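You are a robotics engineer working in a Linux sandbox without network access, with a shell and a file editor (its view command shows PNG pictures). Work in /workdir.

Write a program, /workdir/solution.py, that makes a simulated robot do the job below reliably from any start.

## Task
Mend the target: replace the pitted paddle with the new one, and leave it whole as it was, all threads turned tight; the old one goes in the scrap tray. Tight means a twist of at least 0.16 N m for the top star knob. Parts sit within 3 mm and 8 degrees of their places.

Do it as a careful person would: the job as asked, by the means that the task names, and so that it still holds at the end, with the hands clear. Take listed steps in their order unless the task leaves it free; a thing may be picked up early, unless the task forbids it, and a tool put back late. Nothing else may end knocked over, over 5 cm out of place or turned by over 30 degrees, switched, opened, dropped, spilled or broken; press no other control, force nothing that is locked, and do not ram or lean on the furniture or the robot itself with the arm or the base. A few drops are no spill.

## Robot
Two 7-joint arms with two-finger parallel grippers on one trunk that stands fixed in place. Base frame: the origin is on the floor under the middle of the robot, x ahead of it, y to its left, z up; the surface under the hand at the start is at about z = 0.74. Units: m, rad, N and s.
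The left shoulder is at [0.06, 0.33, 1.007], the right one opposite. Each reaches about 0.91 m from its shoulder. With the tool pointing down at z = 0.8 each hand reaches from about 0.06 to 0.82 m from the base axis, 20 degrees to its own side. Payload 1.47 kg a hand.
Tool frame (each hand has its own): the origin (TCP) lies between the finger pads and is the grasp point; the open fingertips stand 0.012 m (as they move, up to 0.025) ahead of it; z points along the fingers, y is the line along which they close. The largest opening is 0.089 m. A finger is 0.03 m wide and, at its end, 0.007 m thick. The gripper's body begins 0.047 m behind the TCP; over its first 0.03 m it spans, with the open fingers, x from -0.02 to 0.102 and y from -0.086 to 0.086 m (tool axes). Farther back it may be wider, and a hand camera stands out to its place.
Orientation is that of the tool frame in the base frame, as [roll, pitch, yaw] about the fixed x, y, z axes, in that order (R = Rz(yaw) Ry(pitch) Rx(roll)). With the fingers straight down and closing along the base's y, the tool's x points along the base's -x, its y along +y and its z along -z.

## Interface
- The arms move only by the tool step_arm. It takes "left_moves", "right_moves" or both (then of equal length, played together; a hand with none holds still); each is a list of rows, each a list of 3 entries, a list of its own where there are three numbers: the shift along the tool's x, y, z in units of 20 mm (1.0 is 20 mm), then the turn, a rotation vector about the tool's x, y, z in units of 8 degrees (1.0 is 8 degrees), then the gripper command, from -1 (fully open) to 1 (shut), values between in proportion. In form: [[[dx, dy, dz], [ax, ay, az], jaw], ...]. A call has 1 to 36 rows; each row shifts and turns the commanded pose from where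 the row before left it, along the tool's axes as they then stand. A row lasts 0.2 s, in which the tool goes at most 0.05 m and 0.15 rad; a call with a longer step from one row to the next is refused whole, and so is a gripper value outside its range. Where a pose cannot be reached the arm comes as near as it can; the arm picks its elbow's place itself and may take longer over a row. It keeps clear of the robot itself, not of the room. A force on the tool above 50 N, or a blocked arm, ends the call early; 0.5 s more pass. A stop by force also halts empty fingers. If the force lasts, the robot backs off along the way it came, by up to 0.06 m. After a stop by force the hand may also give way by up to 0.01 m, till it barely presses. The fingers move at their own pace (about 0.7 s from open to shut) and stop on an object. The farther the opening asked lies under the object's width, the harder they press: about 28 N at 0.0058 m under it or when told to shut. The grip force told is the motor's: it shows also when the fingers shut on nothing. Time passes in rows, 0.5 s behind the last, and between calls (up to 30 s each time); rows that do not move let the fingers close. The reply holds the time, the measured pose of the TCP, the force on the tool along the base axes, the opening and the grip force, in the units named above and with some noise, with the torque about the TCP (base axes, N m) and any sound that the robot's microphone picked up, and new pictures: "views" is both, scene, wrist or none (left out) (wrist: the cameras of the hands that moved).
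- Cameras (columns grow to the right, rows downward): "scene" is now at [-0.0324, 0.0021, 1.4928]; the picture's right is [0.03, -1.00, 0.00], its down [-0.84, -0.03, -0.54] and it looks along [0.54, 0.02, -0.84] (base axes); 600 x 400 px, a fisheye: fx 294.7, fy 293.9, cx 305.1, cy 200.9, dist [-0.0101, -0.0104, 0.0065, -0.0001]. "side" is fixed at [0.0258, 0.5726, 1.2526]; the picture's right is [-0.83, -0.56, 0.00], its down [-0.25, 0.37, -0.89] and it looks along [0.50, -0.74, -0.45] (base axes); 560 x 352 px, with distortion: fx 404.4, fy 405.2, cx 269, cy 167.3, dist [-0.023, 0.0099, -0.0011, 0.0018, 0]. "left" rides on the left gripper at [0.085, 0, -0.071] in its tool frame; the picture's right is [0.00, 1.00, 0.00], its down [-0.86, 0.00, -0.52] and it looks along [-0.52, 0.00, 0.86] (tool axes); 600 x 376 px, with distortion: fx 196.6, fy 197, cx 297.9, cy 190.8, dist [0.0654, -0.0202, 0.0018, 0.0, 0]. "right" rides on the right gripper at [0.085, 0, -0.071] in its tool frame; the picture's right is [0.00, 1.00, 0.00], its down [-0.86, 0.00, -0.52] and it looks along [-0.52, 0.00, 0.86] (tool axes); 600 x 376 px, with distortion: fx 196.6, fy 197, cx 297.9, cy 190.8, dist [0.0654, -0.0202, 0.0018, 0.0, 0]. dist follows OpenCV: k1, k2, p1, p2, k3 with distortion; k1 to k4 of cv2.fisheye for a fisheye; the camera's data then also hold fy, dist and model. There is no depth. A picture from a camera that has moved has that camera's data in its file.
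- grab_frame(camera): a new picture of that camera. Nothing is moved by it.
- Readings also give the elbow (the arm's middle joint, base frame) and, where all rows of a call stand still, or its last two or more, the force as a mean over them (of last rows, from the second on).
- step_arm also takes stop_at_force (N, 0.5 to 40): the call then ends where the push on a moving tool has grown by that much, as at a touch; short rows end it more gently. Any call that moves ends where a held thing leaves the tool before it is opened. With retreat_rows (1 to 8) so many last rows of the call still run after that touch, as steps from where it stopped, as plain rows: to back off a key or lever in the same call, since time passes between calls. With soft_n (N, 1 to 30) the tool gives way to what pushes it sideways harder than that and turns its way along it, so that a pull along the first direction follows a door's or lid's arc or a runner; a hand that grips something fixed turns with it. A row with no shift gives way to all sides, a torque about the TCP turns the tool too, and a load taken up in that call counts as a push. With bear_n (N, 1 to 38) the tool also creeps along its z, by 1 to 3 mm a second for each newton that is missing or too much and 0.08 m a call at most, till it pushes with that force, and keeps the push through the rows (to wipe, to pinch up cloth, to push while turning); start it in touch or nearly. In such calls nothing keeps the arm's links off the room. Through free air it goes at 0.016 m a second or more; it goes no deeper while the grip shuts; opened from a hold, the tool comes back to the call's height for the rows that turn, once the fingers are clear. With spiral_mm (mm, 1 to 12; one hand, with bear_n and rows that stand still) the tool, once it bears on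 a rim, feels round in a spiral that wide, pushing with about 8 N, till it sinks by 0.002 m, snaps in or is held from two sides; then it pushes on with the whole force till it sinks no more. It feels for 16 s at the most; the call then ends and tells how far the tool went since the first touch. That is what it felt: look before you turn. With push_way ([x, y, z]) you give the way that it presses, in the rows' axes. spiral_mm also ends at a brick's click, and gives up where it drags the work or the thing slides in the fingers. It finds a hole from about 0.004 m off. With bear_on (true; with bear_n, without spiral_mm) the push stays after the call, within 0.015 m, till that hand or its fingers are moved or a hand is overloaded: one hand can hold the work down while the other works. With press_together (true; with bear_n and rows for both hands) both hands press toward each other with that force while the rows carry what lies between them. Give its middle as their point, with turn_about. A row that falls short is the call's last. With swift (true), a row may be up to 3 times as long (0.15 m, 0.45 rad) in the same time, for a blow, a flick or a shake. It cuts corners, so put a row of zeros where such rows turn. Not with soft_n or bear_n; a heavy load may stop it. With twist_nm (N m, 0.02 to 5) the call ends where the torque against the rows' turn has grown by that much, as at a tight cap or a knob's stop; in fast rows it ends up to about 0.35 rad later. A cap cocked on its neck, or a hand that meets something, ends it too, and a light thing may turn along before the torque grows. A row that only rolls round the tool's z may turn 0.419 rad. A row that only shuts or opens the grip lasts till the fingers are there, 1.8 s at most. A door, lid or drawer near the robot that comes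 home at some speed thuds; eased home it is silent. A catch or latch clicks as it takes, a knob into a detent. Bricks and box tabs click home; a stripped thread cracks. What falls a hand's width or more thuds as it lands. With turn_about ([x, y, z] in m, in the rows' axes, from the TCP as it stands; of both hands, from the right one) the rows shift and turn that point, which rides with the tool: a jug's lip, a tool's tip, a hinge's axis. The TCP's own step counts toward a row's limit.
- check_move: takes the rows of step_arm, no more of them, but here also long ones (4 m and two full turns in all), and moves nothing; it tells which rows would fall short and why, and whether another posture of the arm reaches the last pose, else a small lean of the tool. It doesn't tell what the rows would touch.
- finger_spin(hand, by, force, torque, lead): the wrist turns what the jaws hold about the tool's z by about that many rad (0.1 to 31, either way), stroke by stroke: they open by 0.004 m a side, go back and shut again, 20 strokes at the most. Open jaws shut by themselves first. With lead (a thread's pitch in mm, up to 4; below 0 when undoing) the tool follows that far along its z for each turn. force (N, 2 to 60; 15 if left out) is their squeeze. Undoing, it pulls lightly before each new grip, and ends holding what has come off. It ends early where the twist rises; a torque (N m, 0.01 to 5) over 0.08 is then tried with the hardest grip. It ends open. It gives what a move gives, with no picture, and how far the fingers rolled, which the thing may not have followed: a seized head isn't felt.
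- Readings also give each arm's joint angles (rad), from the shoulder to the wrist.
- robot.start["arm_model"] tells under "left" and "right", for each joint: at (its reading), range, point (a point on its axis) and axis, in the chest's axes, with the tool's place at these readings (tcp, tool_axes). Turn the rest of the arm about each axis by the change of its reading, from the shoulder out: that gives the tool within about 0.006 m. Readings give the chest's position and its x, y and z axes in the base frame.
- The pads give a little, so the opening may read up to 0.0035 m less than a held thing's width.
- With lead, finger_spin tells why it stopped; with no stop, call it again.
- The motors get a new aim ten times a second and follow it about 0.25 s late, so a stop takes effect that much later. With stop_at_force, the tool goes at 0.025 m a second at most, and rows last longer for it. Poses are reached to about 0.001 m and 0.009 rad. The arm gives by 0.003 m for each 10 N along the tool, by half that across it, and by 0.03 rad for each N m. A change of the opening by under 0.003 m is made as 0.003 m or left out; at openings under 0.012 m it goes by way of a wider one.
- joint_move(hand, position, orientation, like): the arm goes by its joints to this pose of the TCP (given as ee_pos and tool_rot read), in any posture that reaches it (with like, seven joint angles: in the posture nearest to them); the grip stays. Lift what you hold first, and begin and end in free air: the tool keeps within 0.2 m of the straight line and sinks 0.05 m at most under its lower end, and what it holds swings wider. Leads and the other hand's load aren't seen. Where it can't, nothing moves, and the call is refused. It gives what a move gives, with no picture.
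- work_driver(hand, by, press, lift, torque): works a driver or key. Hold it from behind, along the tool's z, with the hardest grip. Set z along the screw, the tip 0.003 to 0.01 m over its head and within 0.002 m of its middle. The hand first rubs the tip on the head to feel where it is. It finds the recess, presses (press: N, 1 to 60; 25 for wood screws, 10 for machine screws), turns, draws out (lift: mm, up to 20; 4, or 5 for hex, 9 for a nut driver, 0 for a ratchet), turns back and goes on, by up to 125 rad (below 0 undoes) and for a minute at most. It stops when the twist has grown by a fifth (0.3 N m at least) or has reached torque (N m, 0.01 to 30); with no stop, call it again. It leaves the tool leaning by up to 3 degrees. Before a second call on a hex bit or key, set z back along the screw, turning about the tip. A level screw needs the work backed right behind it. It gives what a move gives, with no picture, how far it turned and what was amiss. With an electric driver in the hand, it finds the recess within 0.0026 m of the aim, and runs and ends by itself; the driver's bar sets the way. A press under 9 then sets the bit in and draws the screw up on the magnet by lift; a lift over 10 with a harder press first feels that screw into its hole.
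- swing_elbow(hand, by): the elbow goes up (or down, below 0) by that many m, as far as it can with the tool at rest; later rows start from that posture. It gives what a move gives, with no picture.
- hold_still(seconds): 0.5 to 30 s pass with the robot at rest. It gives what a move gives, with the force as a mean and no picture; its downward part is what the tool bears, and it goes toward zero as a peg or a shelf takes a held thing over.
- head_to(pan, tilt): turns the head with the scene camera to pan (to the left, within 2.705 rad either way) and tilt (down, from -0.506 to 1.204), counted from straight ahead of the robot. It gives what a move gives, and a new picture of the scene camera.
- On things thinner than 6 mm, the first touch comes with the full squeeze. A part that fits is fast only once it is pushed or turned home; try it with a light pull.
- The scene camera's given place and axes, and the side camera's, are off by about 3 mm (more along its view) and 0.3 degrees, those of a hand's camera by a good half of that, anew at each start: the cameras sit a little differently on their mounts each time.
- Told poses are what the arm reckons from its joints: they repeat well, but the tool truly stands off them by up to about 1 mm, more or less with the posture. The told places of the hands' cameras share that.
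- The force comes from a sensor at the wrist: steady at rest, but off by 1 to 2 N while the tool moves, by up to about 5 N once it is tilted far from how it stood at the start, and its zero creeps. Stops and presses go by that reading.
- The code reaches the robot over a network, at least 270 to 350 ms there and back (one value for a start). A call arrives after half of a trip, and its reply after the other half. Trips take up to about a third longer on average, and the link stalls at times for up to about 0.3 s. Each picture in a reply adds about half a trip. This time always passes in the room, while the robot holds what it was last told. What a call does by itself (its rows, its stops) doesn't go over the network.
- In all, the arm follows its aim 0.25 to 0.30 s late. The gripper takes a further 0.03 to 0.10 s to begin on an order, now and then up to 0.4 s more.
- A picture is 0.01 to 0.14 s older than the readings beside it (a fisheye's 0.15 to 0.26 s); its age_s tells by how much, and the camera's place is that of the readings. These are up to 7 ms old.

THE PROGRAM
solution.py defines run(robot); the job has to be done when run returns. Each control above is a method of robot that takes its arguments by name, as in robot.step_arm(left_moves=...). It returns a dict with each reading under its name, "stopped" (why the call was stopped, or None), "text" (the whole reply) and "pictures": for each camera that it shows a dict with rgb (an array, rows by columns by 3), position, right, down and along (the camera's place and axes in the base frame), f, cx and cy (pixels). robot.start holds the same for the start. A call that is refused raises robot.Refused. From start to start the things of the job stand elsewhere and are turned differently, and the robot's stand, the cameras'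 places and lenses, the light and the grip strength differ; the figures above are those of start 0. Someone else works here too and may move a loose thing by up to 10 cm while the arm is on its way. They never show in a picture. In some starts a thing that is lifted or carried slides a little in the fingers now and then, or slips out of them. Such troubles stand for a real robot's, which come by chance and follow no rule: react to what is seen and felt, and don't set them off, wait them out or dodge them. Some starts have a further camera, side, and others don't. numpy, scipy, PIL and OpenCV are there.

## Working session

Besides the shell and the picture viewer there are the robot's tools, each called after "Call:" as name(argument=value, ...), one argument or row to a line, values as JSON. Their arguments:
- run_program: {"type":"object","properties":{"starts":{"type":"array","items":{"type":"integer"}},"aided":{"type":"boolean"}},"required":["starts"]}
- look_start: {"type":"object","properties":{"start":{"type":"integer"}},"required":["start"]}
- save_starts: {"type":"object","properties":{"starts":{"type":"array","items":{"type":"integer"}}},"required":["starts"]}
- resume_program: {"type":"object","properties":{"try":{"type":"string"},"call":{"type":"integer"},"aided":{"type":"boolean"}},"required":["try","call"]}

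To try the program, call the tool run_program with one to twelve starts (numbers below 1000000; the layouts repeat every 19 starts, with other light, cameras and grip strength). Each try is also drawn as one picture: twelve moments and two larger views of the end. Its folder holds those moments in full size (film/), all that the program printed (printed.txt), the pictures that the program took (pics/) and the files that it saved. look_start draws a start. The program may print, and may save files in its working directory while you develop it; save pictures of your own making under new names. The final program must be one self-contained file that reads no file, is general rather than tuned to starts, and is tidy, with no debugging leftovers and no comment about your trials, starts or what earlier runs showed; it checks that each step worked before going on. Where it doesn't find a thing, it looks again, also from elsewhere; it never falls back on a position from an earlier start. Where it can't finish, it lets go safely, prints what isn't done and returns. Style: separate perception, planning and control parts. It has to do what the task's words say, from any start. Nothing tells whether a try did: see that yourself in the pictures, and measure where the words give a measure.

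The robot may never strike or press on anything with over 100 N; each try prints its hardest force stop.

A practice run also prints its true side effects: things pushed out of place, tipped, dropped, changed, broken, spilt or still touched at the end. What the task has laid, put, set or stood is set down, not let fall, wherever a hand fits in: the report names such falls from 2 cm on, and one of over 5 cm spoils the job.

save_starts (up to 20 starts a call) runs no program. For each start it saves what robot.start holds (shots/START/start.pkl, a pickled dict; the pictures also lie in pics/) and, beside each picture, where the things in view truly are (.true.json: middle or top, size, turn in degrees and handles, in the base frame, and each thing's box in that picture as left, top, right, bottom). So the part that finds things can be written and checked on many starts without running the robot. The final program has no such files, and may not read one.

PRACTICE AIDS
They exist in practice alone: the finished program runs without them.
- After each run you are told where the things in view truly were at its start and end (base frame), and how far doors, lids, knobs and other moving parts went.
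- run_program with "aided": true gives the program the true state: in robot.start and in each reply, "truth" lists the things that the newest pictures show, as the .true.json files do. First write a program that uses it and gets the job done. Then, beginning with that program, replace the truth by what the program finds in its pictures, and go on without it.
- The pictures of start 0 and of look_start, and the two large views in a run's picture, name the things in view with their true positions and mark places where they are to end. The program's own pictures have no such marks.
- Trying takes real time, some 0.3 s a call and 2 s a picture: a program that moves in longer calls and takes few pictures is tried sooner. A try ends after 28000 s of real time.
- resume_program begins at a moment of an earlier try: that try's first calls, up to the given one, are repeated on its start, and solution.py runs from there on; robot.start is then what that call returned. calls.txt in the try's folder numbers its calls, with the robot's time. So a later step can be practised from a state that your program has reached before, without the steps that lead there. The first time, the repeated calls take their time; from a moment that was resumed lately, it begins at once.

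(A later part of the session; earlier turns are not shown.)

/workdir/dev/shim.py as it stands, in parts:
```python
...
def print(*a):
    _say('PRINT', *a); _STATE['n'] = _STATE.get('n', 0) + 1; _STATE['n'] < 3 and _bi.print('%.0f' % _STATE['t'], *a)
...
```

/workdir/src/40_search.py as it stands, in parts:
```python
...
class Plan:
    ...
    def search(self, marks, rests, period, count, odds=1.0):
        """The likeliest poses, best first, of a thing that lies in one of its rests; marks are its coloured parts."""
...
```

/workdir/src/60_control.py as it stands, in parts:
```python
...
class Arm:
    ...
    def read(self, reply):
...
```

Call:
run_program(
  starts=[2,4,12,5],
  aided=true,
)

```text
start 2: the program ran to its end; ended at 1350 s after 472 calls; force stops 0; side effects: none; picture: runs/041_start2/film.png
truly, at the start (base frame, m): target stand middle [0.454, -0.076, 0.826], turned -98.0 degrees; white paddle middle [0.449, -0.115, 0.789], turned -98.0 degrees; brass sleeve middle [0.454, -0.076, 0.813], turned -98.0 degrees; new paddle middle [0.278, -0.196, 0.759], turned -65.0 degrees; brass sleeve middle [0.454, -0.075, 0.861], turned -98.0 degrees; yellow paddle middle [0.449, -0.115, 0.884], turned -98.0 degrees; top star knob middle [0.454, -0.076, 0.914], turned -98.0 degrees; pitted paddle middle [0.46, -0.035, 0.837], turned 82.0 degrees; scrap tray top [0.435, 0.14, 0.744], turned -90.0 degrees; scrap tray middle [0.435, 0.14, 0.755], turned -90.0 degrees; wooden peg block middle [0.402, -0.288, 0.765], turned -80.0 degrees
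truly, at the end (base frame, m): target stand middle [0.454, -0.076, 0.826], turned -98.0 degrees; white paddle middle [0.447, -0.115, 0.789], turned -99.0 degrees; brass sleeve middle [0.454, -0.076, 0.813], turned -99.0 degrees; new paddle middle [0.278, -0.196, 0.759], turned -65.0 degrees; brass sleeve middle [0.454, -0.075, 0.861], turned -100.0 degrees; yellow paddle middle [0.447, -0.115, 0.884], turned -100.0 degrees; top star knob middle [0.485, -0.066, 0.774], turned -112.0 degrees; pitted paddle middle [0.461, -0.036, 0.836], turned 80.0 degrees; scrap tray top [0.435, 0.14, 0.744], turned -90.0 degrees; patch pack middle [0.354, -0.428, 0.749], turned -82.0 degrees; wooden peg block middle [0.402, -0.288, 0.765], turned -80.0 degrees; mop box middle [0.445, -0.43, 0.748], turned -86.0 degrees; mailer left inner wall middle [0.38, -0.558, 0.741], turned to 0.0 degrees (shut 90.0, open 0.0); mailer left wall top middle [0.38, -0.59, 0.741], turned to 0.0 degrees (shut 90.0, open 0.0); mailer left outer wall middle [0.38, -0.622, 0.741], turned to -0.0 degrees (shut 90.0, open 0.0); mailer left front ear middle [0.296, -0.63, 0.741], turned to -0.0 degrees (shut 90.0, open 0.0)
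truly, parts that move: mailer left inner wall turns from 90 (shut) to 0 (open) degrees: 0 at the start, 0 to 0 on the way, 0 at the end; mailer left wall top turns from 90 (shut) to 0 (open) degrees: 0 at the start, 0 to 0 on the way, 0 at the end; mailer left outer wall turns from 90 (shut) to 0 (open) degrees: -0 at the start, -0 to -0 on the way, -0 at the end; mailer left front ear turns from 90 (shut) to 0 (open) degrees: -0 at the start, -0 to -0 on the way, -0 at the end; mailer left lid wing turns from 90 (shut) to 0 (open) degrees: 0 at the start, 0 to 0 on the way, 0 at the end; mailer left back ear turns from 90 (shut) to 0 (open) degrees: 0 at the start, 0 to 0 on the way, 0 at the end
248 Trying to unscrew the knob: test: left on the tip
343 Trying to screw the knob on tight: test: left on the tip

start 4: the program ran to its end; ended at 628 s after 214 calls; force stops 0; side effects: none; picture: runs/041_start4/film.png
truly, at the start (base frame, m): target stand middle [0.395, -0.177, 0.826], turned -94.0 degrees; white paddle middle [0.392, -0.217, 0.789], turned -94.0 degrees; brass sleeve middle [0.395, -0.177, 0.813], turned -94.0 degrees; new paddle middle [0.576, -0.223, 0.759], turned -43.0 degrees; brass sleeve middle [0.395, -0.176, 0.861], turned -94.0 degrees; yellow paddle middle [0.392, -0.217, 0.884], turned -94.0 degrees; top star knob middle [0.395, -0.177, 0.914], turned -94.0 degrees; pitted paddle middle [0.398, -0.136, 0.837], turned 86.0 degrees; scrap tray top [0.435, 0.04, 0.744], turned -90.0 degrees; wooden peg block middle [0.44, -0.37, 0.765], turned -90.0 degrees; patch pack middle [0.345, -0.53, 0.749], turned -86.0 degrees; scrap tray middle [0.435, 0.04, 0.755], turned -90.0 degrees; mop box middle [0.445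, -0.53, 0.748], turned -86.0 degrees
truly, at the end (base frame, m): target stand middle [0.395, -0.177, 0.826], turned -94.0 degrees; white paddle middle [0.392, -0.217, 0.789], turned -93.0 degrees; brass sleeve middle [0.395, -0.177, 0.813], turned -93.0 degrees; new paddle middle [0.576, -0.223, 0.759], turned -43.0 degrees; brass sleeve middle [0.395, -0.176, 0.861], turned -92.0 degrees; yellow paddle middle [0.393, -0.217, 0.884], turned -92.0 degrees; top star knob middle [0.395, -0.177, 0.914], turned -178.0 degrees; pitted paddle middle [0.397, -0.136, 0.836], turned 87.0 degrees; scrap tray top [0.435, 0.04, 0.744], turned -90.0 degrees; wooden peg block middle [0.44, -0.37, 0.765], turned -90.0 degrees; patch pack middle [0.345, -0.53, 0.749], turned -86.0 degrees; mop box middle [0.445, -0.53, 0.748], turned -86.0 degrees
truly, parts that move: mailer left inner wall turns from 90 (shut) to 0 (open) degrees: 0 at the start, 0 to 0 on the way, 0 at the end; mailer left wall top turns from 90 (shut) to 0 (open) degrees: 0 at the start, 0 to 0 on the way, 0 at the end
281 Trying to unscrew the knob: test: left on the tip
405 Trying to screw the knob on tight: the knob does not go down the post

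start 12: the program ran to its end; ended at 683 s after 225 calls; force stops 0; side effects: none; picture: runs/041_start12/film.png
truly, at the start (base frame, m): target stand middle [0.532, -0.103, 0.826], turned -55.0 degrees; white paddle middle [0.555, -0.136, 0.789], turned -55.0 degrees; brass sleeve middle [0.532, -0.103, 0.813], turned -55.0 degrees; new paddle middle [0.453, -0.315, 0.773], turned -105.0 degrees; brass sleeve middle [0.532, -0.102, 0.861], turned -55.0 degrees; yellow paddle middle [0.555, -0.136, 0.884], turned -55.0 degrees; top star knob middle [0.532, -0.103, 0.914], turned -55.0 degrees; pitted paddle middle [0.509, -0.07, 0.836], turned 125.0 degrees; scrap tray top [0.535, 0.14, 0.744], turned -90.0 degrees; wooden peg block middle [0.51, -0.311, 0.765], turned -90.0 degrees; patch pack middle [0.445, -0.43, 0.749], turned -86.0 degrees; mop box middle [0.545, -0.43, 0.748], turned -86.0 degrees; scrap tray middle [0.535, 0.14, 0.755], turned -90.0 degrees
truly, at the end (base frame, m): target stand middle [0.537, -0.102, 0.826], turned -62.0 degrees; white paddle middle [0.556, -0.137, 0.789], turned -62.0 degrees; brass sleeve middle [0.537, -0.102, 0.813], turned -62.0 degrees; new paddle middle [0.453, -0.315, 0.773], turned -105.0 degrees; brass sleeve middle [0.537, -0.102, 0.861], turned -63.0 degrees; yellow paddle middle [0.555, -0.138, 0.884], turned -63.0 degrees; top star knob middle [0.537, -0.102, 0.914], turned -3.0 degrees; pitted paddle middle [0.518, -0.066, 0.836], turned 118.0 degrees; scrap tray top [0.535, 0.14, 0.744], turned -90.0 degrees; patch pack middle [0.445, -0.43, 0.749], turned -86.0 degrees; wooden peg block middle [0.51, -0.311, 0.765], turned -90.0 degrees; mop box middle [0.545, -0.43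, 0.748], turned -86.0 degrees; mailer left inner wall middle [0.48, -0.558, 0.741], turned to 0.0 degrees (shut 90.0, open 0.0)
truly, parts that move: mailer left inner wall turns from 90 (shut) to 0 (open) degrees: 0 at the start, 0 to 0 on the way, 0 at the end; mailer left wall top turns from 90 (shut) to 0 (open) degrees: 0 at the start, 0 to 0 on the way, 0 at the end; mailer left back ear turns from 90 (shut) to 0 (open) degrees: 0 at the start, 0 to 0 on the way, 0 at the end; mailer left outer wall turns from 90 (shut) to 0 (open) degrees: -0 at the start, -0 to -0 on the way, -0 at the end
52 Trying to knock: the right arm did not get where it was sent
325 Trying to unscrew the knob: test: left on the tip

start 5: the program ran to its end; ended at 1222 s after 426 calls; force stops 0; side effects: none; picture: runs/041_start5/film.png
truly, at the start (base frame, m): target stand middle [0.621, -0.07, 0.826], turned -98.0 degrees; white paddle middle [0.615, -0.11, 0.789], turned -98.0 degrees; brass sleeve middle [0.621, -0.07, 0.813], turned -98.0 degrees; new paddle middle [0.453, -0.145, 0.759], turned 136.0 degrees; brass sleeve middle [0.621, -0.069, 0.861], turned -98.0 degrees; yellow paddle middle [0.615, -0.11, 0.884], turned -98.0 degrees; top star knob middle [0.621, -0.07, 0.914], turned -98.0 degrees; pitted paddle middle [0.626, -0.029, 0.836], turned 82.0 degrees; scrap tray top [0.485, 0.14, 0.744], turned -90.0 degrees; scrap tray middle [0.485, 0.14, 0.755], turned -90.0 degrees
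truly, at the end (base frame, m): target stand middle [0.621, -0.07, 0.826], turned -98.0 degrees; white paddle middle [0.615, -0.11, 0.789], turned -98.0 degrees; brass sleeve middle [0.621, -0.07, 0.813], turned -98.0 degrees; new paddle middle [0.453, -0.145, 0.759], turned 136.0 degrees; brass sleeve middle [0.621, -0.069, 0.861], turned -97.0 degrees; yellow paddle middle [0.616, -0.11, 0.884], turned -96.0 degrees; top star knob middle [0.511, -0.055, 0.756], turned 56.0 degrees; pitted paddle middle [0.626, -0.03, 0.836], turned 83.0 degrees; scrap tray top [0.485, 0.141, 0.744], turned -90.0 degrees; patch pack middle [0.395, -0.43, 0.749], turned -86.0 degrees; mop box middle [0.495, -0.43, 0.748], turned -86.0 degrees; wooden peg block middle [0.49, -0.27, 0.765], turned -90.0 degrees; mailer left inner wall middle [0.43, -0.558, 0.741], turned to 0.0 degrees (shut 90.0, open 0.0); mailer left wall top middle [0.43, -0.59, 0.741], turned to 0.0 degrees (shut 90.0, open 0.0)
truly, parts that move: mailer left inner wall turns from 90 (shut) to 0 (open) degrees: 0 at the start, 0 to 0 on the way, 0 at the end; mailer left wall top turns from 90 (shut) to 0 (open) degrees: 0 at the start, 0 to 0 on the way, 0 at the end; mailer left front ear turns from 90 (shut) to 0 (open) degrees: -0 at the start, -0 to -0 on the way, -0 at the end; mailer left back ear turns from 90 (shut) to 0 (open) degrees: 0 at the start, 0 to 0 on the way, 0 at the end; mailer left lid wing turns from 90 (shut) to 0 (open) degrees: 0 at the start, 0 to 0 on the way, 0 at the end
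51 Trying to knock: the right arm did not get where it was sent
266 Trying to unscrew the knob: test: left on the tip
```

```bash
cd /workdir; for s in 2 4 12 5; do echo "--- $s"; grep -E "PRINT|=====|CRASH|KNOCK|TIP|LEAN|END" runs/041_start$s/trace.txt | cut -c1-200; done
```

```text
--- 2
  32.0 ===== find the target and the new paddle True
  32.0 KNOCK -7
  70.5 ===== knock True
 124.2 ===== check the target True
 248.1 LEFT ON TIP
 248.1 PRINT Trying to unscrew the knob: test: left on the tip
 301.7 ===== unscrew the knob True
 319.6 WRONG LEAN
 343.1 LEFT ON TIP 2
 343.1 PRINT Trying to screw the knob on tight: test: left on the tip
 471.5 PRINT Trying to screw the knob on tight: the knob is not to be found
 569.8 PRINT Trying to screw the knob on tight: the fingers did not get hold of the knob
 666.6 PRINT Trying to screw the knob on tight: the fingers did not get hold of the knob
 761.1 PRINT Trying to screw the knob on tight: the fingers did not get hold of the knob
 842.4 PRINT Trying to screw the knob on tight: the knob is not where it was
 969.8 PRINT Trying to screw the knob on tight: the knob is not to be found
1055.1 PRINT Trying to screw the knob on tight: the knob is not where it was
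1137.5 PRINT Trying to screw the knob on tight: the knob is not where it was
1211.0 PRINT Trying to screw the knob on tight: the knob is not where it was
1280.0 PRINT Trying to screw the knob on tight: the knob is not where it was
1346.2 PRINT Trying to screw the knob on tight: the knob is not where it was
1346.2 ===== screw the knob on tight False
1349.6 ===== let go and draw back True
1349.6 PRINT Not done: screw the knob on tight; check the target
1349.6 END cpu 401
--- 4
  33.8 ===== find the target and the new paddle True
  33.8 KNOCK 14
  72.0 ===== knock True
 161.7 ===== check the target True
 281.4 LEFT ON TIP
 281.4 PRINT Trying to unscrew the knob: test: left on the tip
 338.8 ===== unscrew the knob True
 355.3 WRONG LEAN
 405.1 PRINT Trying to screw the knob on tight: the knob does not go down the post
 425.4 LEFT ON TIP 2
 425.4 PRINT Trying to screw the knob on tight: test: left on the tip
 581.1 ===== screw the knob on tight True
 621.0 ===== check the target True
 627.9 ===== let go and draw back True
 627.9 END cpu 55
--- 12
  33.9 ===== find the target and the new paddle True
  33.9 KNOCK 14
  51.8 PRINT Trying to knock: the right arm did not get where it was sent
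  62.4 KNOCK 14
  86.5 ===== knock True
 198.2 ===== check the target True
 324.9 LEFT ON TIP
 324.9 PRINT Trying to unscrew the knob: test: left on the tip
 381.4 ===== unscrew the knob True
 400.4 WRONG LEAN
 463.1 LEFT ON TIP 2
 463.1 PRINT Trying to screw the knob on tight: test: left on the tip
 636.6 ===== screw the knob on tight True
 674.1 ===== check the target True
 682.5 ===== let go and draw back True
 682.5 END cpu 59
--- 5
  33.7 ===== find the target and the new paddle True
  33.7 KNOCK 7
  51.0 PRINT Trying to knock: the right arm did not get where it was sent
  61.1 KNOCK 7
  87.2 ===== knock True
 140.5 ===== check the target True
 265.7 LEFT ON TIP
 265.7 PRINT Trying to unscrew the knob: test: left on the tip
 322.7 ===== unscrew the knob True
 338.6 WRONG LEAN
 361.0 LEFT ON TIP 2
 361.0 PRINT Trying to screw the knob on tight: test: left on the tip
 429.4 PRINT Trying to screw the knob on tight: the knob lay awkwardly and has to be picked up anew
 491.2 PRINT Trying to screw the knob on tight: the knob lay awkwardly and has to be picked up anew
 559.8 PRINT Trying to screw the knob on tight: the knob is not where it was
 644.9 PRINT Trying to screw the knob on tight: the knob is not where it was
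 732.3 PRINT Trying to screw the knob on tight: the knob lay awkwardly and has to be picked up anew
 794.5 PRINT Trying to screw the knob on tight: the knob lay awkwardly and has to be picked up anew
 868.0 PRINT Trying to screw the knob on tight: the knob is not where it was
 951.1 PRINT Trying to screw the knob on tight: the knob is not where it was
1034.8 PRINT Trying to screw the knob on tight: the knob lay awkwardly and has to be picked up anew
1108.6 PRINT Trying to screw the knob on tight: the knob is not where it was
1197.0 PRINT Trying to screw the knob on tight: the knob is not where it was
1197.0 ===== screw the knob on tight False
1221.4 ===== let go and draw back True
1221.4 PRINT Not done: screw the knob on tight; check the target
1221.4 END cpu 296
```

```bash
cd /workdir; grep -E "stand at|refine stand|#[0-9]+ .*(unscrew|screw_on|tighten|slide_on|_so2|_lift2|comes_off)|PRINT|TIP" runs/041_start12/trace.txt | awk '$1>190 || $1=="stand"' | cut -c1-230 | sed -n 1,140p
```

```text
          stand at [ 0.532 -0.104  0.74 ] err [ 0.3 -1.1  0.2] yaw -54.6/-55 tilt 0.0/0 
          stand at [ 0.532 -0.104  0.74 ] err [ 0.4 -1.   0.3] yaw -54.6/-55 tilt 0.0/0 
          stand at [ 0.532 -0.104  0.74 ] err [ 0.3 -1.1  0.3] yaw -54.6/-55 tilt 0.0/0 
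          stand at [ 0.532 -0.104  0.74 ] err [ 0.4 -0.9  0.4] yaw -54.6/-55 tilt 0.0/0 
          stand at [ 0.532 -0.104  0.74 ] err [ 0.3 -1.1  0.4] yaw -54.6/-55 tilt 0.0/0 
 204.7    refine stand 1 1.00 at [ 0.532 -0.104  0.74 ] err [ 0.2 -1.1  0.4] yaw -54.6/-55 tilt 0.0/0
 204.7    refine stand 1 1.00 at [ 0.532 -0.104  0.74 ] err [ 0.2 -1.1  0.4] yaw -54.6/-55 tilt 0.0/0
 211.5 #78 take_off.pick.unscrew r 1 {'twist_nm': 0.5} [ 0.5318 -0.1034  0.936 ] F [-0.5, 2.7, 1.5] Tz -0.29 w 0.034 
 212.9 #79 unscrew.comes_off.feel r 5 {'stop_at_force': 3} [ 0.5318 -0.1034  0.936 ] F [0.3, 2.7, -0.1] Tz -0.05 w 0.034 STOP 3 (right hand): force the row's lin
 214.0 #80 unscrew.comes_off.move r 1  [ 0.5318 -0.1034  0.936 ] F [0.1, 2.9, -0.2] Tz -0.24 w 0.034 
 219.4 #81 pick.unscrew.regrip_knob r 16  [ 0.5316 -0.1037  0.9358] F [0.0, -0.1, 0.1] Tz -0.01 w 0.0332 
 225.5 #82 take_off.pick.unscrew r 24 {'twist_nm': 0.5} [ 0.5314 -0.1032  0.9365] F [-2.3, 1.9, 0.5] Tz -0.04 w 0.0337 
 227.0 #83 unscrew.comes_off.feel r 5 {'stop_at_force': 3} [ 0.5314 -0.1032  0.9365] F [-0.4, 1.0, -0.4] Tz 0.01 w 0.0337 STOP 3 (right hand): force the row's lin
 228.1 #84 unscrew.comes_off.move r 1  [ 0.5314 -0.1031  0.9365] F [-2.8, -0.1, 0.5] Tz 0.02 w 0.0337 
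 233.2 #85 pick.unscrew.regrip_knob r 16  [ 0.5316 -0.104   0.9367] F [-0.3, 0.0, 0.3] Tz -0.04 w 0.0332 
 238.9 #86 take_off.pick.unscrew r 24 {'twist_nm': 0.2} [ 0.5311 -0.1035  0.9373] F [-1.4, 2.2, 0.6] Tz -0.02 w 0.0332 
 240.4 #87 unscrew.comes_off.feel r 5 {'stop_at_force': 3} [ 0.5311 -0.1034  0.9373] F [-0.8, 0.6, 0.1] Tz 0.0 w 0.0332 STOP 3 (right hand): force the row's lin
 241.5 #88 unscrew.comes_off.move r 1  [ 0.5311 -0.1034  0.9373] F [-2.7, -0.2, 0.4] Tz 0.03 w 0.0332 
 246.2 #89 pick.unscrew.regrip_knob r 16  [ 0.5317 -0.1035  0.9379] F [0.6, 0.2, 0.1] Tz -0.01 w 0.034 
 251.9 #90 take_off.pick.unscrew r 24 {'twist_nm': 0.2} [ 0.5314 -0.1034  0.9388] F [0.9, 3.1, -0.4] Tz -0.04 w 0.034 
 253.4 #91 unscrew.comes_off.feel r 5 {'stop_at_force': 3} [ 0.5314 -0.1034  0.9388] F [0.3, 1.2, 0.0] Tz 0.01 w 0.034 STOP 3 (right hand): force the row's lin
 254.5 #92 unscrew.comes_off.move r 1  [ 0.5314 -0.1034  0.9388] F [0.3, 0.6, -0.1] Tz 0.02 w 0.034 
 259.3 #93 pick.unscrew.regrip_knob r 16  [ 0.5317 -0.1041  0.939 ] F [1.2, 0.2, 0.0] Tz -0.03 w 0.0337 
 265.0 #94 take_off.pick.unscrew r 24 {'twist_nm': 0.2} [ 0.5309 -0.1035  0.9401] F [1.0, 2.5, -0.1] Tz -0.03 w 0.0337 
 266.5 #95 unscrew.comes_off.feel r 5 {'stop_at_force': 3} [ 0.5309 -0.1034  0.9401] F [0.2, 0.8, 0.0] Tz 0.03 w 0.0337 STOP 3 (right hand): force the row's lin
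 267.6 #96 unscrew.comes_off.move r 1  [ 0.5309 -0.1034  0.9401] F [0.0, 0.3, -0.1] Tz 0.03 w 0.0337 
 272.8 #97 pick.unscrew.regrip_knob r 16  [ 0.5316 -0.1035  0.94  ] F [0.0, -0.2, 0.2] Tz 0.0 w 0.0332 
 278.5 #98 take_off.pick.unscrew r 24 {'twist_nm': 0.2} [ 0.5313 -0.1034  0.9407] F [-0.6, 0.7, 0.2] Tz -0.03 w 0.0332 
 280.0 #99 unscrew.comes_off.feel r 5 {'stop_at_force': 3} [ 0.5313 -0.1034  0.9407] F [-0.5, 0.0, -0.6] Tz 0.02 w 0.0332 STOP 3 (right hand): force the row's lin
 281.1 #100 unscrew.comes_off.move r 1  [ 0.5313 -0.1034  0.9407] F [-0.4, -0.1, -0.2] Tz 0.02 w 0.0332 
 285.8 #101 pick.unscrew.regrip_knob r 16  [ 0.5314 -0.104   0.9405] F [0.6, 0.4, 0.4] Tz -0.02 w 0.034 
 291.5 #102 take_off.pick.unscrew r 24 {'twist_nm': 0.2} [ 0.5311 -0.1034  0.9414] F [-2.3, 0.6, 0.9] Tz 0.02 w 0.034 
 293.0 #103 unscrew.comes_off.feel r 5 {'stop_at_force': 3} [ 0.5311 -0.1034  0.9414] F [-1.1, 0.8, -0.2] Tz 0.03 w 0.034 STOP 3 (right hand): force the row's lin
 294.1 #104 unscrew.comes_off.move r 1  [ 0.5311 -0.1034  0.9413] F [-0.5, 0.4, -0.1] Tz 0.03 w 0.034 
 298.9 #105 pick.unscrew.regrip_knob r 16  [ 0.5315 -0.1041  0.9417] F [-0.3, -0.2, 0.1] Tz 0.01 w 0.0332 
 304.6 #106 take_off.pick.unscrew r 24 {'twist_nm': 0.2} [ 0.531  -0.1034  0.9425] F [-3.1, 0.7, 0.8] Tz -0.04 w 0.0332 
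 306.0 #107 unscrew.comes_off.feel r 5 {'stop_at_force': 3} [ 0.5309 -0.1034  0.9425] F [-1.5, 0.6, 0.0] Tz 0.03 w 0.0332 STOP 3 (right hand): force the row's lin
 307.1 #108 unscrew.comes_off.move r 1  [ 0.5309 -0.1034  0.9425] F [-0.8, 0.3, 0.0] Tz 0.0 w 0.0332 
 312.4 #109 pick.unscrew.regrip_knob r 16  [ 0.5316 -0.1038  0.9431] F [-0.4, -0.1, 0.3] Tz -0.01 w 0.0337 
 318.1 #110 take_off.pick.unscrew r 24 {'twist_nm': 0.2} [ 0.5311 -0.1039  0.9437] F [-0.1, -0.1, -0.1] Tz -0.01 w 0.0337 
 320.0 #111 unscrew.comes_off.feel r 5 {'stop_at_force': 3} [ 0.5316 -0.1036  0.9506] F [-0.1, -0.1, -0.3] Tz -0.01 w 0.0337 
 321.5 #112 pick._lift2.feel r 3 {'stop_at_force': 5} [ 0.5311 -0.104   0.9632] F [0.0, 0.0, -0.2] Tz -0.02 w 0.0337 
 323.6 #113 pick._lift2.feel r 7 {'stop_at_force': 3} [ 0.5311 -0.1038  0.9433] F [0.3, 0.2, 0.6] Tz 0.01 w 0.0332 STOP 6 (right hand): force the row's lin
 324.9 #114 pick._lift2.grip r 1  [ 0.5311 -0.1039  0.9433] F [-0.2, 0.0, -0.1] Tz -0.01 w 0.05 
 324.9 LEFT ON TIP
 324.9 PRINT Trying to unscrew the knob: test: left on the tip
 342.0    refine stand 1 1.00 at [ 0.532 -0.104  0.74 ] err [ 0.1 -1.2  0.4] yaw -54.6/-55 tilt 0.0/0
 342.0    refine stand 1 1.00 at [ 0.532 -0.104  0.74 ] err [ 0.1 -1.2  0.4] yaw -54.6/-55 tilt 0.0/0
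 353.3 #127 pick.unscrew.regrip_knob r 15  [ 0.5313 -0.1027  0.9438] F [-2.0, -0.7, 0.4] Tz 0.0 w 0.0332 
 355.0 #128 take_off.pick.unscrew r 4 {'twist_nm': 0.1} [ 0.5314 -0.1026  0.9437] F [0.0, -0.1, 0.1] Tz 0.01 w 0.0332 
 360.7 #129 take_off.pick.unscrew r 24 {'twist_nm': 0.5} [ 0.5316 -0.103   0.9442] F [0.0, -0.1, 0.0] Tz 0.0 w 0.0332 
 362.6 #130 unscrew.comes_off.feel r 5 {'stop_at_force': 3} [ 0.5321 -0.1032  0.9518] F [0.0, 0.0, -0.6] Tz 0.0 w 0.0332 
 366.8    refine stand 1 1.00 at [ 0.532 -0.103  0.74 ] err [ 0.5 -0.2  0.4] yaw -54.5/-55 tilt 0.1/0
 384.0    refine stand 1 0.99 at [ 0.532 -0.104  0.74 ] err [ 0.  -1.1  0.3] yaw -54.5/-55 tilt 0.1/0
 400.4    refine stand 1 0.99 at [ 0.532 -0.104  0.74 ] err [ 0.3 -1.2  0.3] yaw -54.5/-55 tilt 0.1/0
 400.4    refine stand 1 0.99 at [ 0.532 -0.104  0.74 ] err [ 0.3 -1.2  0.3] yaw -54.5/-55 tilt 0.1/0
 402.7 #154 _so2.slide_on.move r 2  [ 0.5345 -0.1032  0.9589] F [-0.2, -0.2, -0.1] Tz 0.0 w 0.0328 
 404.2 #155 _so2.slide_on.feel r 3 {'stop_at_force': 3} [ 0.5344 -0.104   0.9481] F [-0.2, -0.4, -0.1] Tz 0.01 w 0.0328 
 405.6 #156 _so2.slide_on.feel r 3 {'stop_at_force': 3} [ 0.5349 -0.1036  0.947 ] F [-0.4, -0.2, 0.2] Tz 0.0 w 0.0328 STOP 3 (right hand): force the row's lin
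 423.0 #157 _so2.slide_on.seek_hole r 5 {'bear_n': 4, 'spiral_mm': 4} [ 0.5347 -0.1045  0.947 ] F [0.1, -1.5, 4.7] Tz 0.0 w 0.0328 the right tool went since the first touch: [-0.0003, -0.0007, 0.0]
 424.4 #158 _so2.slide_on.feel r 3 {'stop_at_force': 3} [ 0.5335 -0.1045  0.9471] F [0.2, -0.3, 1.0] Tz 0.0 w 0.0328 STOP 2 (right hand): force the row's lin
 441.8 #159 _so2.slide_on.seek_hole r 5 {'bear_n': 7, 'spiral_mm': 4} [ 0.5278 -0.1049  0.9433] F [7.0, 1.0, 5.8] Tz 0.02 w 0.0328 the right tool went since the first touch: [-0.0055, -0.0012, -0.0036]
 443.1 #160 _so2.slide_on.feel r 2 {'stop_at_force': 3} [ 0.5288 -0.1038  0.943 ] F [1.3, -0.6, 0.7] Tz 0.0 w 0.0328 STOP 2 (right hand): force the row's lin
 460.6 #161 _so2.slide_on.seek_hole r 5 {'bear_n': 10, 'spiral_mm': 4} [ 0.5304 -0.1036  0.9422] F [-9.5, -2.9, 10.0] Tz 0.0 w 0.0328 the right tool went since the first touch: [0.0015, 0.0004, -0.0007]
 461.8 #162 _so2.slide_on.feel r 2 {'stop_at_force': 3} [ 0.5311 -0.1034  0.9414] F [-3.2, -0.8, 1.6] Tz -0.03 w 0.0328 STOP 1 (right hand): force the row's lin
 463.1 #163 start_knob._so2.grip r 1  [ 0.5333 -0.1039  0.941 ] F [-0.3, -0.1, 0.0] Tz -0.01 w 0.0503 
 463.1 LEFT ON TIP 2
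 463.1 PRINT Trying to screw the knob on tight: test: left on the tip
 479.3    refine stand 1 1.00 at [ 0.532 -0.104  0.74 ] err [ 0.5 -0.9  0.3] yaw -54.7/-55 tilt 0.1/0
 479.3    refine stand 1 1.00 at [ 0.532 -0.104  0.74 ] err [ 0.5 -0.9  0.3] yaw -54.7/-55 tilt 0.1/0
 488.1 #176 screw_on.start_knob.regrip_knob r 5  [ 0.5342 -0.1031  0.9428] F [-0.1, 2.4, -0.2] Tz 0.0 w 0.0328 
 496.2 #177 screw_on r 24 {'bear_n': 3, 'twist_nm': 0.1} [ 0.5357 -0.1     0.9428] F [2.0, 6.3, 2.8] Tz 0.03 w 0.0328 
 502.4 #178 screw_on.regrip_knob r 16  [ 0.5349 -0.1014  0.9393] F [-0.7, 2.1, 0.2] Tz 0.03 w 0.0337 
 503.5 #179 screw_on.regrip_knob r 1  [ 0.5329 -0.1029  0.9401] F [3.6, 4.0, -4.4] Tz 0.04 w 0.0337 
 509.2 #180 screw_on r 24 {'bear_n': 3, 'twist_nm': 0.1} [ 0.536  -0.1092  0.9387] F [3.4, -7.2, 4.0] Tz 0.03 w 0.0337 
 514.5 #181 screw_on.regrip_knob r 16  [ 0.5336 -0.106   0.9361] F [0.8, -2.5, 0.2] Tz -0.03 w 0.0337 
 515.6 #182 screw_on.regrip_knob r 1  [ 0.5333 -0.1055  0.9363] F [1.0, -6.7, -0.5] Tz -0.05 w 0.0337 
 523.7 #183 screw_on r 24 {'bear_n': 3, 'twist_nm': 0.1} [ 0.5362 -0.1043  0.9355] F [6.9, -4.4, 3.2] Tz 0.02 w 0.0337 
 529.8 #184 screw_on.regrip_knob r 16  [ 0.5326 -0.1018  0.9328] F [0.0, 0.0, 0.1] Tz 0.02 w 0.0328 
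 536.3 #185 screw_on r 24 {'bear_n': 3, 'twist_nm': 0.1} [ 0.5365 -0.1067  0.9322] F [4.8, -5.5, 2.4] Tz 0.01 w 0.0328 
 541.8 #186 screw_on.regrip_knob r 16  [ 0.5333 -0.1026  0.9298] F [-0.2, -0.4, 0.0] Tz 0.0 w 0.0337 
 553.9 #187 screw_on r 36 {'bear_n': 3, 'twist_nm': 0.1} [ 0.5378 -0.1047  0.9297] F [7.6, -1.7, 1.8] Tz 0.01 w 0.0337 
 559.1 #188 screw_on.regrip_knob r 14  [ 0.5345 -0.1025  0.9263] F [0.2, -0.1, 0.2] Tz 0.01 w 0.0337 
 569.8 #189 screw_on r 36 {'bear_n': 3, 'twist_nm': 0.1} [ 0.5371 -0.1037  0.926 ] F [5.7, -0.4, 3.1] Tz 0.03 w 0.0337 
 575.1 #190 screw_on.regrip_knob r 14  [ 0.5343 -0.1025  0.9229] F [-0.2, -0.3, 0.2] Tz 0.03 w 0.0332 
 583.2 #191 screw_on r 36 {'bear_n': 3, 'twist_nm': 0.1} [ 0.5376 -0.1034  0.9221] F [5.4, 0.0, 3.7] Tz 0.04 w 0.0332 
 588.9 #192 screw_on.regrip_knob r 14  [ 0.5343 -0.1028  0.9194] F [0.0, -0.2, -0.1] Tz -0.01 w 0.0325 
 601.1 #193 screw_on r 36 {'bear_n': 3, 'twist_nm': 0.1} [ 0.5371 -0.1038  0.9188] F [4.6, 0.7, 3.7] Tz 0.03 w 0.0325 
 607.2 #194 screw_on.regrip_knob r 14  [ 0.5342 -0.1024  0.9158] F [0.9, 2.6, 0.1] Tz -0.01 w 0.0328 
 616.3 #195 screw_on r 36 {'bear_n': 3, 'twist_nm': 0.1} [ 0.5378 -0.1016  0.9152] F [2.9, 3.1, -0.1] Tz -0.1 w 0.0328 STOP 29 (right hand): the torque grew by the amount asked; the commanded pose is now the measured one
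 621.0 #196 screw_on.regrip_knob r 12  [ 0.5342 -0.1027  0.9161] F [0.2, 3.4, 0.0] Tz -0.01 w 0.0332 
 623.8 #197 screw_on.tighten r 8  [ 0.534  -0.1047  0.9152] F [0.0, -0.2, 0.0] Tz 0.0 w 0.0456 
 625.1 #198 screw_on.tighten.grip r 1  [ 0.5335 -0.1027  0.9156] F [-1.2, 2.7, -0.2] Tz 0.01 w 0.0332 
 626.8 #199 screw_on.tighten r 4  [ 0.5335 -0.1026  0.9156] F [-1.2, 2.7, 0.1] Tz 0.16 w 0.0332 
 628.5 #200 screw_on.tighten r 4  [ 0.5335 -0.1025  0.9156] F [-1.5, 2.4, 0.0] Tz 0.18 w 0.0332 
 630.2 #201 screw_on.tighten r 4  [ 0.5335 -0.1025  0.9156] F [-1.2, 2.4, 0.0] Tz 0.21 w 0.0332 
 631.9 #202 screw_on.tighten r 4  [ 0.5335 -0.1024  0.9156] F [-1.3, 2.5, -0.1] Tz 0.21 w 0.0332 
 633.5 #203 screw_on.tighten r 4  [ 0.5335 -0.1023  0.9156] F [-1.2, 2.6, 0.0] Tz 0.25 w 0.0332 
 634.9 #204 screw_on.let_go.grip r 1  [ 0.5346 -0.1044  0.9157] F [-0.2, -0.2, -0.1] Tz 0.0 w 0.0517 
 636.6 #205 screw_on.go_above.travel r 4  [ 0.5337 -0.1044  0.9859] F [-0.2, -0.1, 0.3] Tz 0.0 w 0.0517 
          stand at [ 0.537 -0.103  0.74 ] err [-0.2 -0.8  0.4] yaw -62.2/-62 tilt 0.1/0 
          stand at [ 0.537 -0.103  0.74 ] err [-0.2 -0.9  0.4] yaw -62.2/-62 tilt 0.1/0 
```

```bash
cd /workdir; awk '$1>=423 && $1<=546' runs/041_start12/trace.txt | grep -vE "refine" | cut -c1-330
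```

```text
 423.0 #157 _so2.slide_on.seek_hole r 5 {'bear_n': 4, 'spiral_mm': 4} [ 0.5347 -0.1045  0.947 ] F [0.1, -1.5, 4.7] Tz 0.0 w 0.0328 the right tool went since the first touch: [-0.0003, -0.0007, 0.0]
 423.0       off [-0.  0.  0.] [0. 0. 0.]
 424.4 #158 _so2.slide_on.feel r 3 {'stop_at_force': 3} [ 0.5335 -0.1045  0.9471] F [0.2, -0.3, 1.0] Tz 0.0 w 0.0328 STOP 2 (right hand): force the row's lin
 424.4       off [ 0.  -0.3  0.8] [-1.2 -0.  -0. ]
 441.8 #159 _so2.slide_on.seek_hole r 5 {'bear_n': 7, 'spiral_mm': 4} [ 0.5278 -0.1049  0.9433] F [7.0, 1.0, 5.8] Tz 0.02 w 0.0328 the right tool went since the first touch: [-0.0055, -0.0012, -0.0036]
 441.8       off [-0.  0.  0.] [0. 0. 0.]
 443.1 #160 _so2.slide_on.feel r 2 {'stop_at_force': 3} [ 0.5288 -0.1038  0.943 ] F [1.3, -0.6, 0.7] Tz 0.0 w 0.0328 STOP 2 (right hand): force the row's lin
 443.1       off [-0.  -0.1 -0.1] [ 1.   1.1 -0. ]
 460.6 #161 _so2.slide_on.seek_hole r 5 {'bear_n': 10, 'spiral_mm': 4} [ 0.5304 -0.1036  0.9422] F [-9.5, -2.9, 10.0] Tz 0.0 w 0.0328 the right tool went since the first touch: [0.0015, 0.0004, -0.0007]
 460.6       off [ 0. -0. -0.] [0. 0. 0.]
 461.8 #162 _so2.slide_on.feel r 2 {'stop_at_force': 3} [ 0.5311 -0.1034  0.9414] F [-3.2, -0.8, 1.6] Tz -0.03 w 0.0328 STOP 1 (right hand): force the row's lin
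 461.8       off [ 0.  -0.1  0. ] [ 0.7  0.2 -0. ]
 463.1 #163 start_knob._so2.grip r 1  [ 0.5333 -0.1039  0.941 ] F [-0.3, -0.1, 0.0] Tz -0.01 w 0.0503 
 463.1       off [ 0.  -0.6  0. ] [ 2.9 -0.3 -0.4]
 463.1 LEFT ON TIP 2
 463.1 PRINT Trying to screw the knob on tight: test: left on the tip
 464.1 #164 abandon.let_go.grip r 1  [ 0.5333 -0.1039  0.9411] F [-0.2, -0.1, 0.1] Tz -0.01 w 0.0503 
 464.1       off [ 0.  -0.6  0. ] [ 2.9 -0.3 -0.3]
 465.2 #165 recover.grip r 1  [ 0.5332 -0.1039  0.941 ] F [-0.3, -0.1, 0.0] Tz -0.01 w 0.0503 
 465.2       off [ 0.  -0.6  0. ] [ 2.8 -0.3 -0.4]
 467.9 #166 rise.<genexpr>.feel r 9 {'stop_at_force': 6} [ 0.5332 -0.1043  0.9848] F [-0.1, -0.2, -0.3] Tz 0.0 w 0.0503 
 467.9       off [ 0.  -0.6  0. ] [ 2.8 -0.7 -0.2]
 469.3 #167 look_near.view_from.travel r 2  [ 0.5405 -0.1743  0.9847] F [-0.3, -0.3, 0.0] Tz -0.01 w 0.0503 
 469.3       off [-0.2 -0.7  0.1] [ 2.2 -0.5 -0.3]
 471.7 #169 look_near.view_from.travel r 4  [ 0.5274 -0.035   0.9847] F [-0.3, 0.0, 0.0] Tz -0.01 w 0.0503 
 471.7       off [ 0.  -0.7  0.1] [ 2.7 -0.6 -0.3]
 471.7    grasp knob  back 0.237 cost 0.0 open 0.052 [0.     0.     0.0217] yaw 10 room 0.0220
 479.3 #171 close_on.go_above.travel r 2  [ 0.5342 -0.1045  0.9844] F [0.1, 0.2, 0.2] Tz 0.0 w 0.0503 
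 479.3       off [-0.1 -0.7  0. ] [ 1.8 -0.4 -0.6]
 479.3    grasp knob  back 0.237 cost 0.0 open 0.052 [0.     0.     0.0217] yaw 10 room 0.0214
 481.4 #173 close_on.hover.move r 1  [ 0.5353 -0.1048  0.9726] F [-0.1, -0.5, -0.1] Tz -0.01 w 0.0503 
 481.4       off [ 0.  -0.7 -0.1] [ 2.8 -0.9 -0.2]
 483.7 #174 close_on.reach_for.feel r 7 {'stop_at_force': 4} [ 0.533  -0.1034  0.9425] F [0.0, -0.1, 0.1] Tz 0.01 w 0.0503 
 483.7       off [ 0.  -0.7 -0.1] [ 3.3 -0.4 -0.3]
 485.2 #175 close_on.reach_for.grip r 1  [ 0.533  -0.1031  0.9425] F [-0.2, 0.3, 0.4] Tz 0.01 w 0.0328 
 485.2       off [-0.1 -0.7 -0.1] [ 3.3 -0.1 -0.3]
 488.1 #176 screw_on.start_knob.regrip_knob r 5  [ 0.5342 -0.1031  0.9428] F [-0.1, 2.4, -0.2] Tz 0.0 w 0.0328 
 488.1       off [-0.1 -0.7  0.1] [2.6 0.1 0. ]
 496.2 #177 screw_on r 24 {'bear_n': 3, 'twist_nm': 0.1} [ 0.5357 -0.1     0.9428] F [2.0, 6.3, 2.8] Tz 0.03 w 0.0328 
 496.2       off [ 0.9 -0.1 -0.2] [4.1 3.2 0.9]
 502.4 #178 screw_on.regrip_knob r 16  [ 0.5349 -0.1014  0.9393] F [-0.7, 2.1, 0.2] Tz 0.03 w 0.0337 
 502.4       off [ 0.2 -0.7 -0.2] [ 3.1  0.8 -2.6]
 503.5 #179 screw_on.regrip_knob r 1  [ 0.5329 -0.1029  0.9401] F [3.6, 4.0, -4.4] Tz 0.04 w 0.0337 
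 503.5       off [ 0.  -0.7  0.2] [ 1.  -0.7 -1.8]
 509.2 #180 screw_on r 24 {'bear_n': 3, 'twist_nm': 0.1} [ 0.536  -0.1092  0.9387] F [3.4, -7.2, 4.0] Tz 0.03 w 0.0337 
 509.2       off [0.1 0.  0.5] [ 4.1 -7.   0.9]
 514.5 #181 screw_on.regrip_knob r 16  [ 0.5336 -0.106   0.9361] F [0.8, -2.5, 0.2] Tz -0.03 w 0.0337 
 514.5       off [-0.1  0.   0.3] [ 0.9 -3.4 -1.7]
 515.6 #182 screw_on.regrip_knob r 1  [ 0.5333 -0.1055  0.9363] F [1.0, -6.7, -0.5] Tz -0.05 w 0.0337 
 515.6       off [0.  0.  0.3] [ 0.6 -3.  -1.5]
 523.7 #183 screw_on r 24 {'bear_n': 3, 'twist_nm': 0.1} [ 0.5362 -0.1043  0.9355] F [6.9, -4.4, 3.2] Tz 0.02 w 0.0337 
 523.7       off [0.1 0.  0.3] [ 3.5 -1.8  0.9]
 529.8 #184 screw_on.regrip_knob r 16  [ 0.5326 -0.1018  0.9328] F [0.0, 0.0, 0.1] Tz 0.02 w 0.0328 
 529.8       off [-0.1  0.1  0.1] [-1.   2.1 -1.8]
 536.3 #185 screw_on r 24 {'bear_n': 3, 'twist_nm': 0.1} [ 0.5365 -0.1067  0.9322] F [4.8, -5.5, 2.4] Tz 0.01 w 0.0328 
 536.3       off [-0.   0.1  0.4] [ 2.9 -2.8  0.9]
 541.8 #186 screw_on.regrip_knob r 16  [ 0.5333 -0.1026  0.9298] F [-0.2, -0.4, 0.0] Tz 0.0 w 0.0337 
 541.8       off [ 0.1  0.  -0. ] [-0.9  1.9 -1.5]
```

```bash
cd /workdir; for r in 041_start4 034_start210 034_start217; do echo "--- $r"; grep -A1 -E "#[0-9]+ .*(screw_on r|screw_on.regrip)" runs/$r/trace.txt | grep -v "^--" | cut -c1-170 | head -40; done
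```

```text
--- 041_start4
 456.6 #167 screw_on r 24 {'bear_n': 3, 'twist_nm': 0.1} [ 0.395  -0.1756  0.941 ] F [-3.0, 1.5, 3.0] Tz 0.03 w 0.0329 
 456.6       off [-0.3 -0.1 -0. ] [-0.5  1.2  0.9]
 462.0 #168 screw_on.regrip_knob r 16  [ 0.3958 -0.1766  0.9401] F [0.6, -2.4, 0.6] Tz 0.0 w 0.0336 
 462.0       off [-0.1  0.  -0. ] [ 0.6 -0.1 -0. ]
 469.3 #169 screw_on r 24 {'bear_n': 3, 'twist_nm': 0.1} [ 0.3947 -0.176   0.9393] F [-3.2, 0.6, 2.9] Tz 0.04 w 0.0336 
 469.3       off [-0.2 -0.2 -0.2] [-0.5  0.5  0.9]
 475.1 #170 screw_on.regrip_knob r 16  [ 0.3954 -0.1766  0.9387] F [0.0, 0.4, 0.0] Tz 0.04 w 0.0336 
 475.1       off [-0.1 -0.1 -0.1] [0.5 0.1 0.3]
 480.9 #171 screw_on r 24 {'bear_n': 3, 'twist_nm': 0.1} [ 0.395  -0.1763  0.9378] F [0.0, -0.6, 2.1] Tz 0.04 w 0.0336 
 480.9       off [-0.  -0.1  0.2] [0.1 0.4 0.9]
 486.6 #172 screw_on.regrip_knob r 16  [ 0.3954 -0.1766  0.9364] F [0.5, 0.8, 0.3] Tz 0.01 w 0.0329 
 486.6       off [-0.1  0.  -0.1] [ 0.5  0.1 -0.5]
 492.4 #173 screw_on r 24 {'bear_n': 3, 'twist_nm': 0.1} [ 0.3948 -0.1761  0.9356] F [0.2, -0.4, 2.0] Tz 0.02 w 0.0329 
 492.4       off [-0.1 -0.1  0.1] [-0.1  0.6  0.9]
 497.2 #174 screw_on.regrip_knob r 16  [ 0.395  -0.1766  0.9351] F [0.8, -1.0, 0.2] Tz -0.01 w 0.0336 
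 497.2       off [-0.2 -0.2 -0.1] [-0.   0.1  0.4]
 506.9 #175 screw_on r 36 {'bear_n': 3, 'twist_nm': 0.1} [ 0.3947 -0.1764  0.9344] F [-1.0, -1.0, 2.7] Tz 0.03 w 0.0336 
 506.9       off [-0.1 -0.1  0.2] [-0.3  0.3  0.9]
 511.5 #176 screw_on.regrip_knob r 14  [ 0.3953 -0.1768  0.9343] F [0.3, 1.9, 0.2] Tz 0.03 w 0.0336 
 511.5       off [ 0.1 -0.2 -0.1] [0.3 0.2 0.8]
 519.6 #177 screw_on r 36 {'bear_n': 3, 'twist_nm': 0.1} [ 0.3944 -0.1765  0.9333] F [-4.1, 1.5, 3.2] Tz 0.04 w 0.0336 
 519.6       off [ 0.1 -0.3  0.1] [-0.6  0.5  0.9]
 524.5 #178 screw_on.regrip_knob r 14  [ 0.3949 -0.1767  0.9328] F [0.6, -1.5, -0.2] Tz -0.01 w 0.0336 
 524.5       off [ 0.   0.1 -0.1] [ 0.4 -0.1  0.4]
 533.9 #179 screw_on r 36 {'bear_n': 3, 'twist_nm': 0.1} [ 0.3948 -0.1766  0.9321] F [-0.1, -0.8, 3.0] Tz 0.04 w 0.0336 
 533.9       off [-0.1  0.1 -0. ] [ 0.3 -0.   0.9]
 538.3 #180 screw_on.regrip_knob r 14  [ 0.395  -0.1768  0.9308] F [0.5, -0.3, 0.0] Tz 0.04 w 0.0331 
 538.3       off [-0.  -0.1  0. ] [ 0.4  0.  -0.4]
 546.4 #181 screw_on r 36 {'bear_n': 3, 'twist_nm': 0.1} [ 0.395  -0.1766  0.9302] F [-0.3, -0.6, 2.8] Tz 0.04 w 0.0331 
 546.4       off [-0.1  0.   0.1] [0.4 0.2 0.9]
 551.0 #182 screw_on.regrip_knob r 14  [ 0.3945 -0.1767  0.9294] F [0.6, -1.1, 0.6] Tz 0.0 w 0.0329 
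 551.0       off [ 0.2 -0.1 -0.2] [-0.1  0.2  0.1]
 559.1 #183 screw_on r 36 {'bear_n': 3, 'twist_nm': 0.1} [ 0.395  -0.1766  0.9288] F [0.7, 0.0, 0.6] Tz -0.12 w 0.0329 STOP 29 (right hand): the torque grew by the amount
 559.1       off [-0.  0. -0.] [0. 0. 0.]
 563.2 #184 screw_on.regrip_knob r 11  [ 0.3947 -0.1768  0.9289] F [0.4, -0.2, -0.1] Tz 0.01 w 0.0336 
 563.2       off [ 0.   0.1 -0.5] [0.  0.2 0.1]
--- 034_start210
--- 034_start217grep: runs/034_start210/trace.txt: No such file or directory
grep: runs/034_start217/trace.txt: No such file or directory
```

```bash
cd /workdir; cat > dev/offstat.py <<'EOF'
import glob,re,sys,numpy as np
def rows(f):
    L=open(f).read().split('\n'); out=[]
    for i,l in enumerate(L):
        m=re.match(r'\s*([\d.]+) #(\d+) (\S+) ([rl]) (\d+) (.*)',l)
        if m and i+1<len(L) and ' off ' in L[i+1]:
            a=re.findall(r'\[([^\]]*)\]',L[i+1]); ang=np.array(a[0].split(),float); off=np.array(a[1].split(),float)
            F=np.array(eval(re.search(r'F (\[[^\]]*\])',l).group(1)))
            out.append((float(m.group(1)),m.group(3),m.group(4),ang,off,F,l))
    return out
if __name__=='__main__':
    tr=[];mv=[]
    for f in sorted(glob.glob('runs/0[23]*/trace.txt')+glob.glob('runs/04*/trace.txt')):
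        if f<'runs/028': continue
        R=rows(f)
        sc=[r for r in R if r[1].endswith('screw_on') and 'bear_n' in r[6]]
        rg=[r for r in R if r[1].endswith('screw_on.regrip_knob')]
        sk=[r for r in R if r[1].endswith('seek_hole')]
        t=[r for r in R if r[1].endswith('travel') and r[2]=='r' and np.linalg.norm(r[4])>0]
        tr+=[np.linalg.norm(r[4]) for r in t]
        if sc: print(f[5:-10],'seeks',len(sk),'maxF %.1f'%max(np.hypot(*r[5][:2]) for r in sc),'z drop %.1f'%(1000*(float(re.search(r'\[\s*\S+\s+\S+\s+([\d.]+)\s*\] F',sc[0][6]).group(1))-float(re.search(r'\[\s*\S+\s+\S+\s+([\d.]+)\s*\] F',sc[-1][6]).group(1)))),'regrip off %.1f'%max(np.hypot(*r[4][:2]) for r in rg),'travel off max %.1f med %.1f'%(max(np.linalg.norm(r[4]) for r in t),np.median([np.linalg.norm(r[4]) for r in t])))
    print(np.percentile(tr,[50,75,90,95,99,100]))
EOF
python3 dev/offstat.py
```

```text
028_start68 seeks 4 maxF 5.7 z drop 21.0 regrip off 0.7 travel off max 1.8 med 0.6
029_start58 seeks 5 maxF 3.7 z drop 17.9 regrip off 1.4 travel off max 2.2 med 0.7
030_start66 seeks 2 maxF 3.4 z drop 16.0 regrip off 0.5 travel off max 1.7 med 0.7
031_start61 seeks 2 maxF 6.3 z drop 16.9 regrip off 0.5 travel off max 3.0 med 0.6
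031_start77 seeks 3 maxF 6.7 z drop 11.0 regrip off 0.8 travel off max 2.0 med 0.6
031_start78 seeks 2 maxF 3.6 z drop 15.5 regrip off 1.1 travel off max 1.8 med 0.6
031_start80 seeks 3 maxF 6.4 z drop 14.8 regrip off 0.6 travel off max 3.5 med 0.7Traceback (most recent call last):
  File "/workdir/dev/offstat.py", line 15, in <module>
    R=rows(f)
  File "/workdir/dev/offstat.py", line 7, in rows
    a=re.findall(r'\[([^\]]*)\]',L[i+1]); ang=np.array(a[0].split(),float); off=np.array(a[1].split(),float)
                                                       ~^^^
IndexError: list index out of range
```

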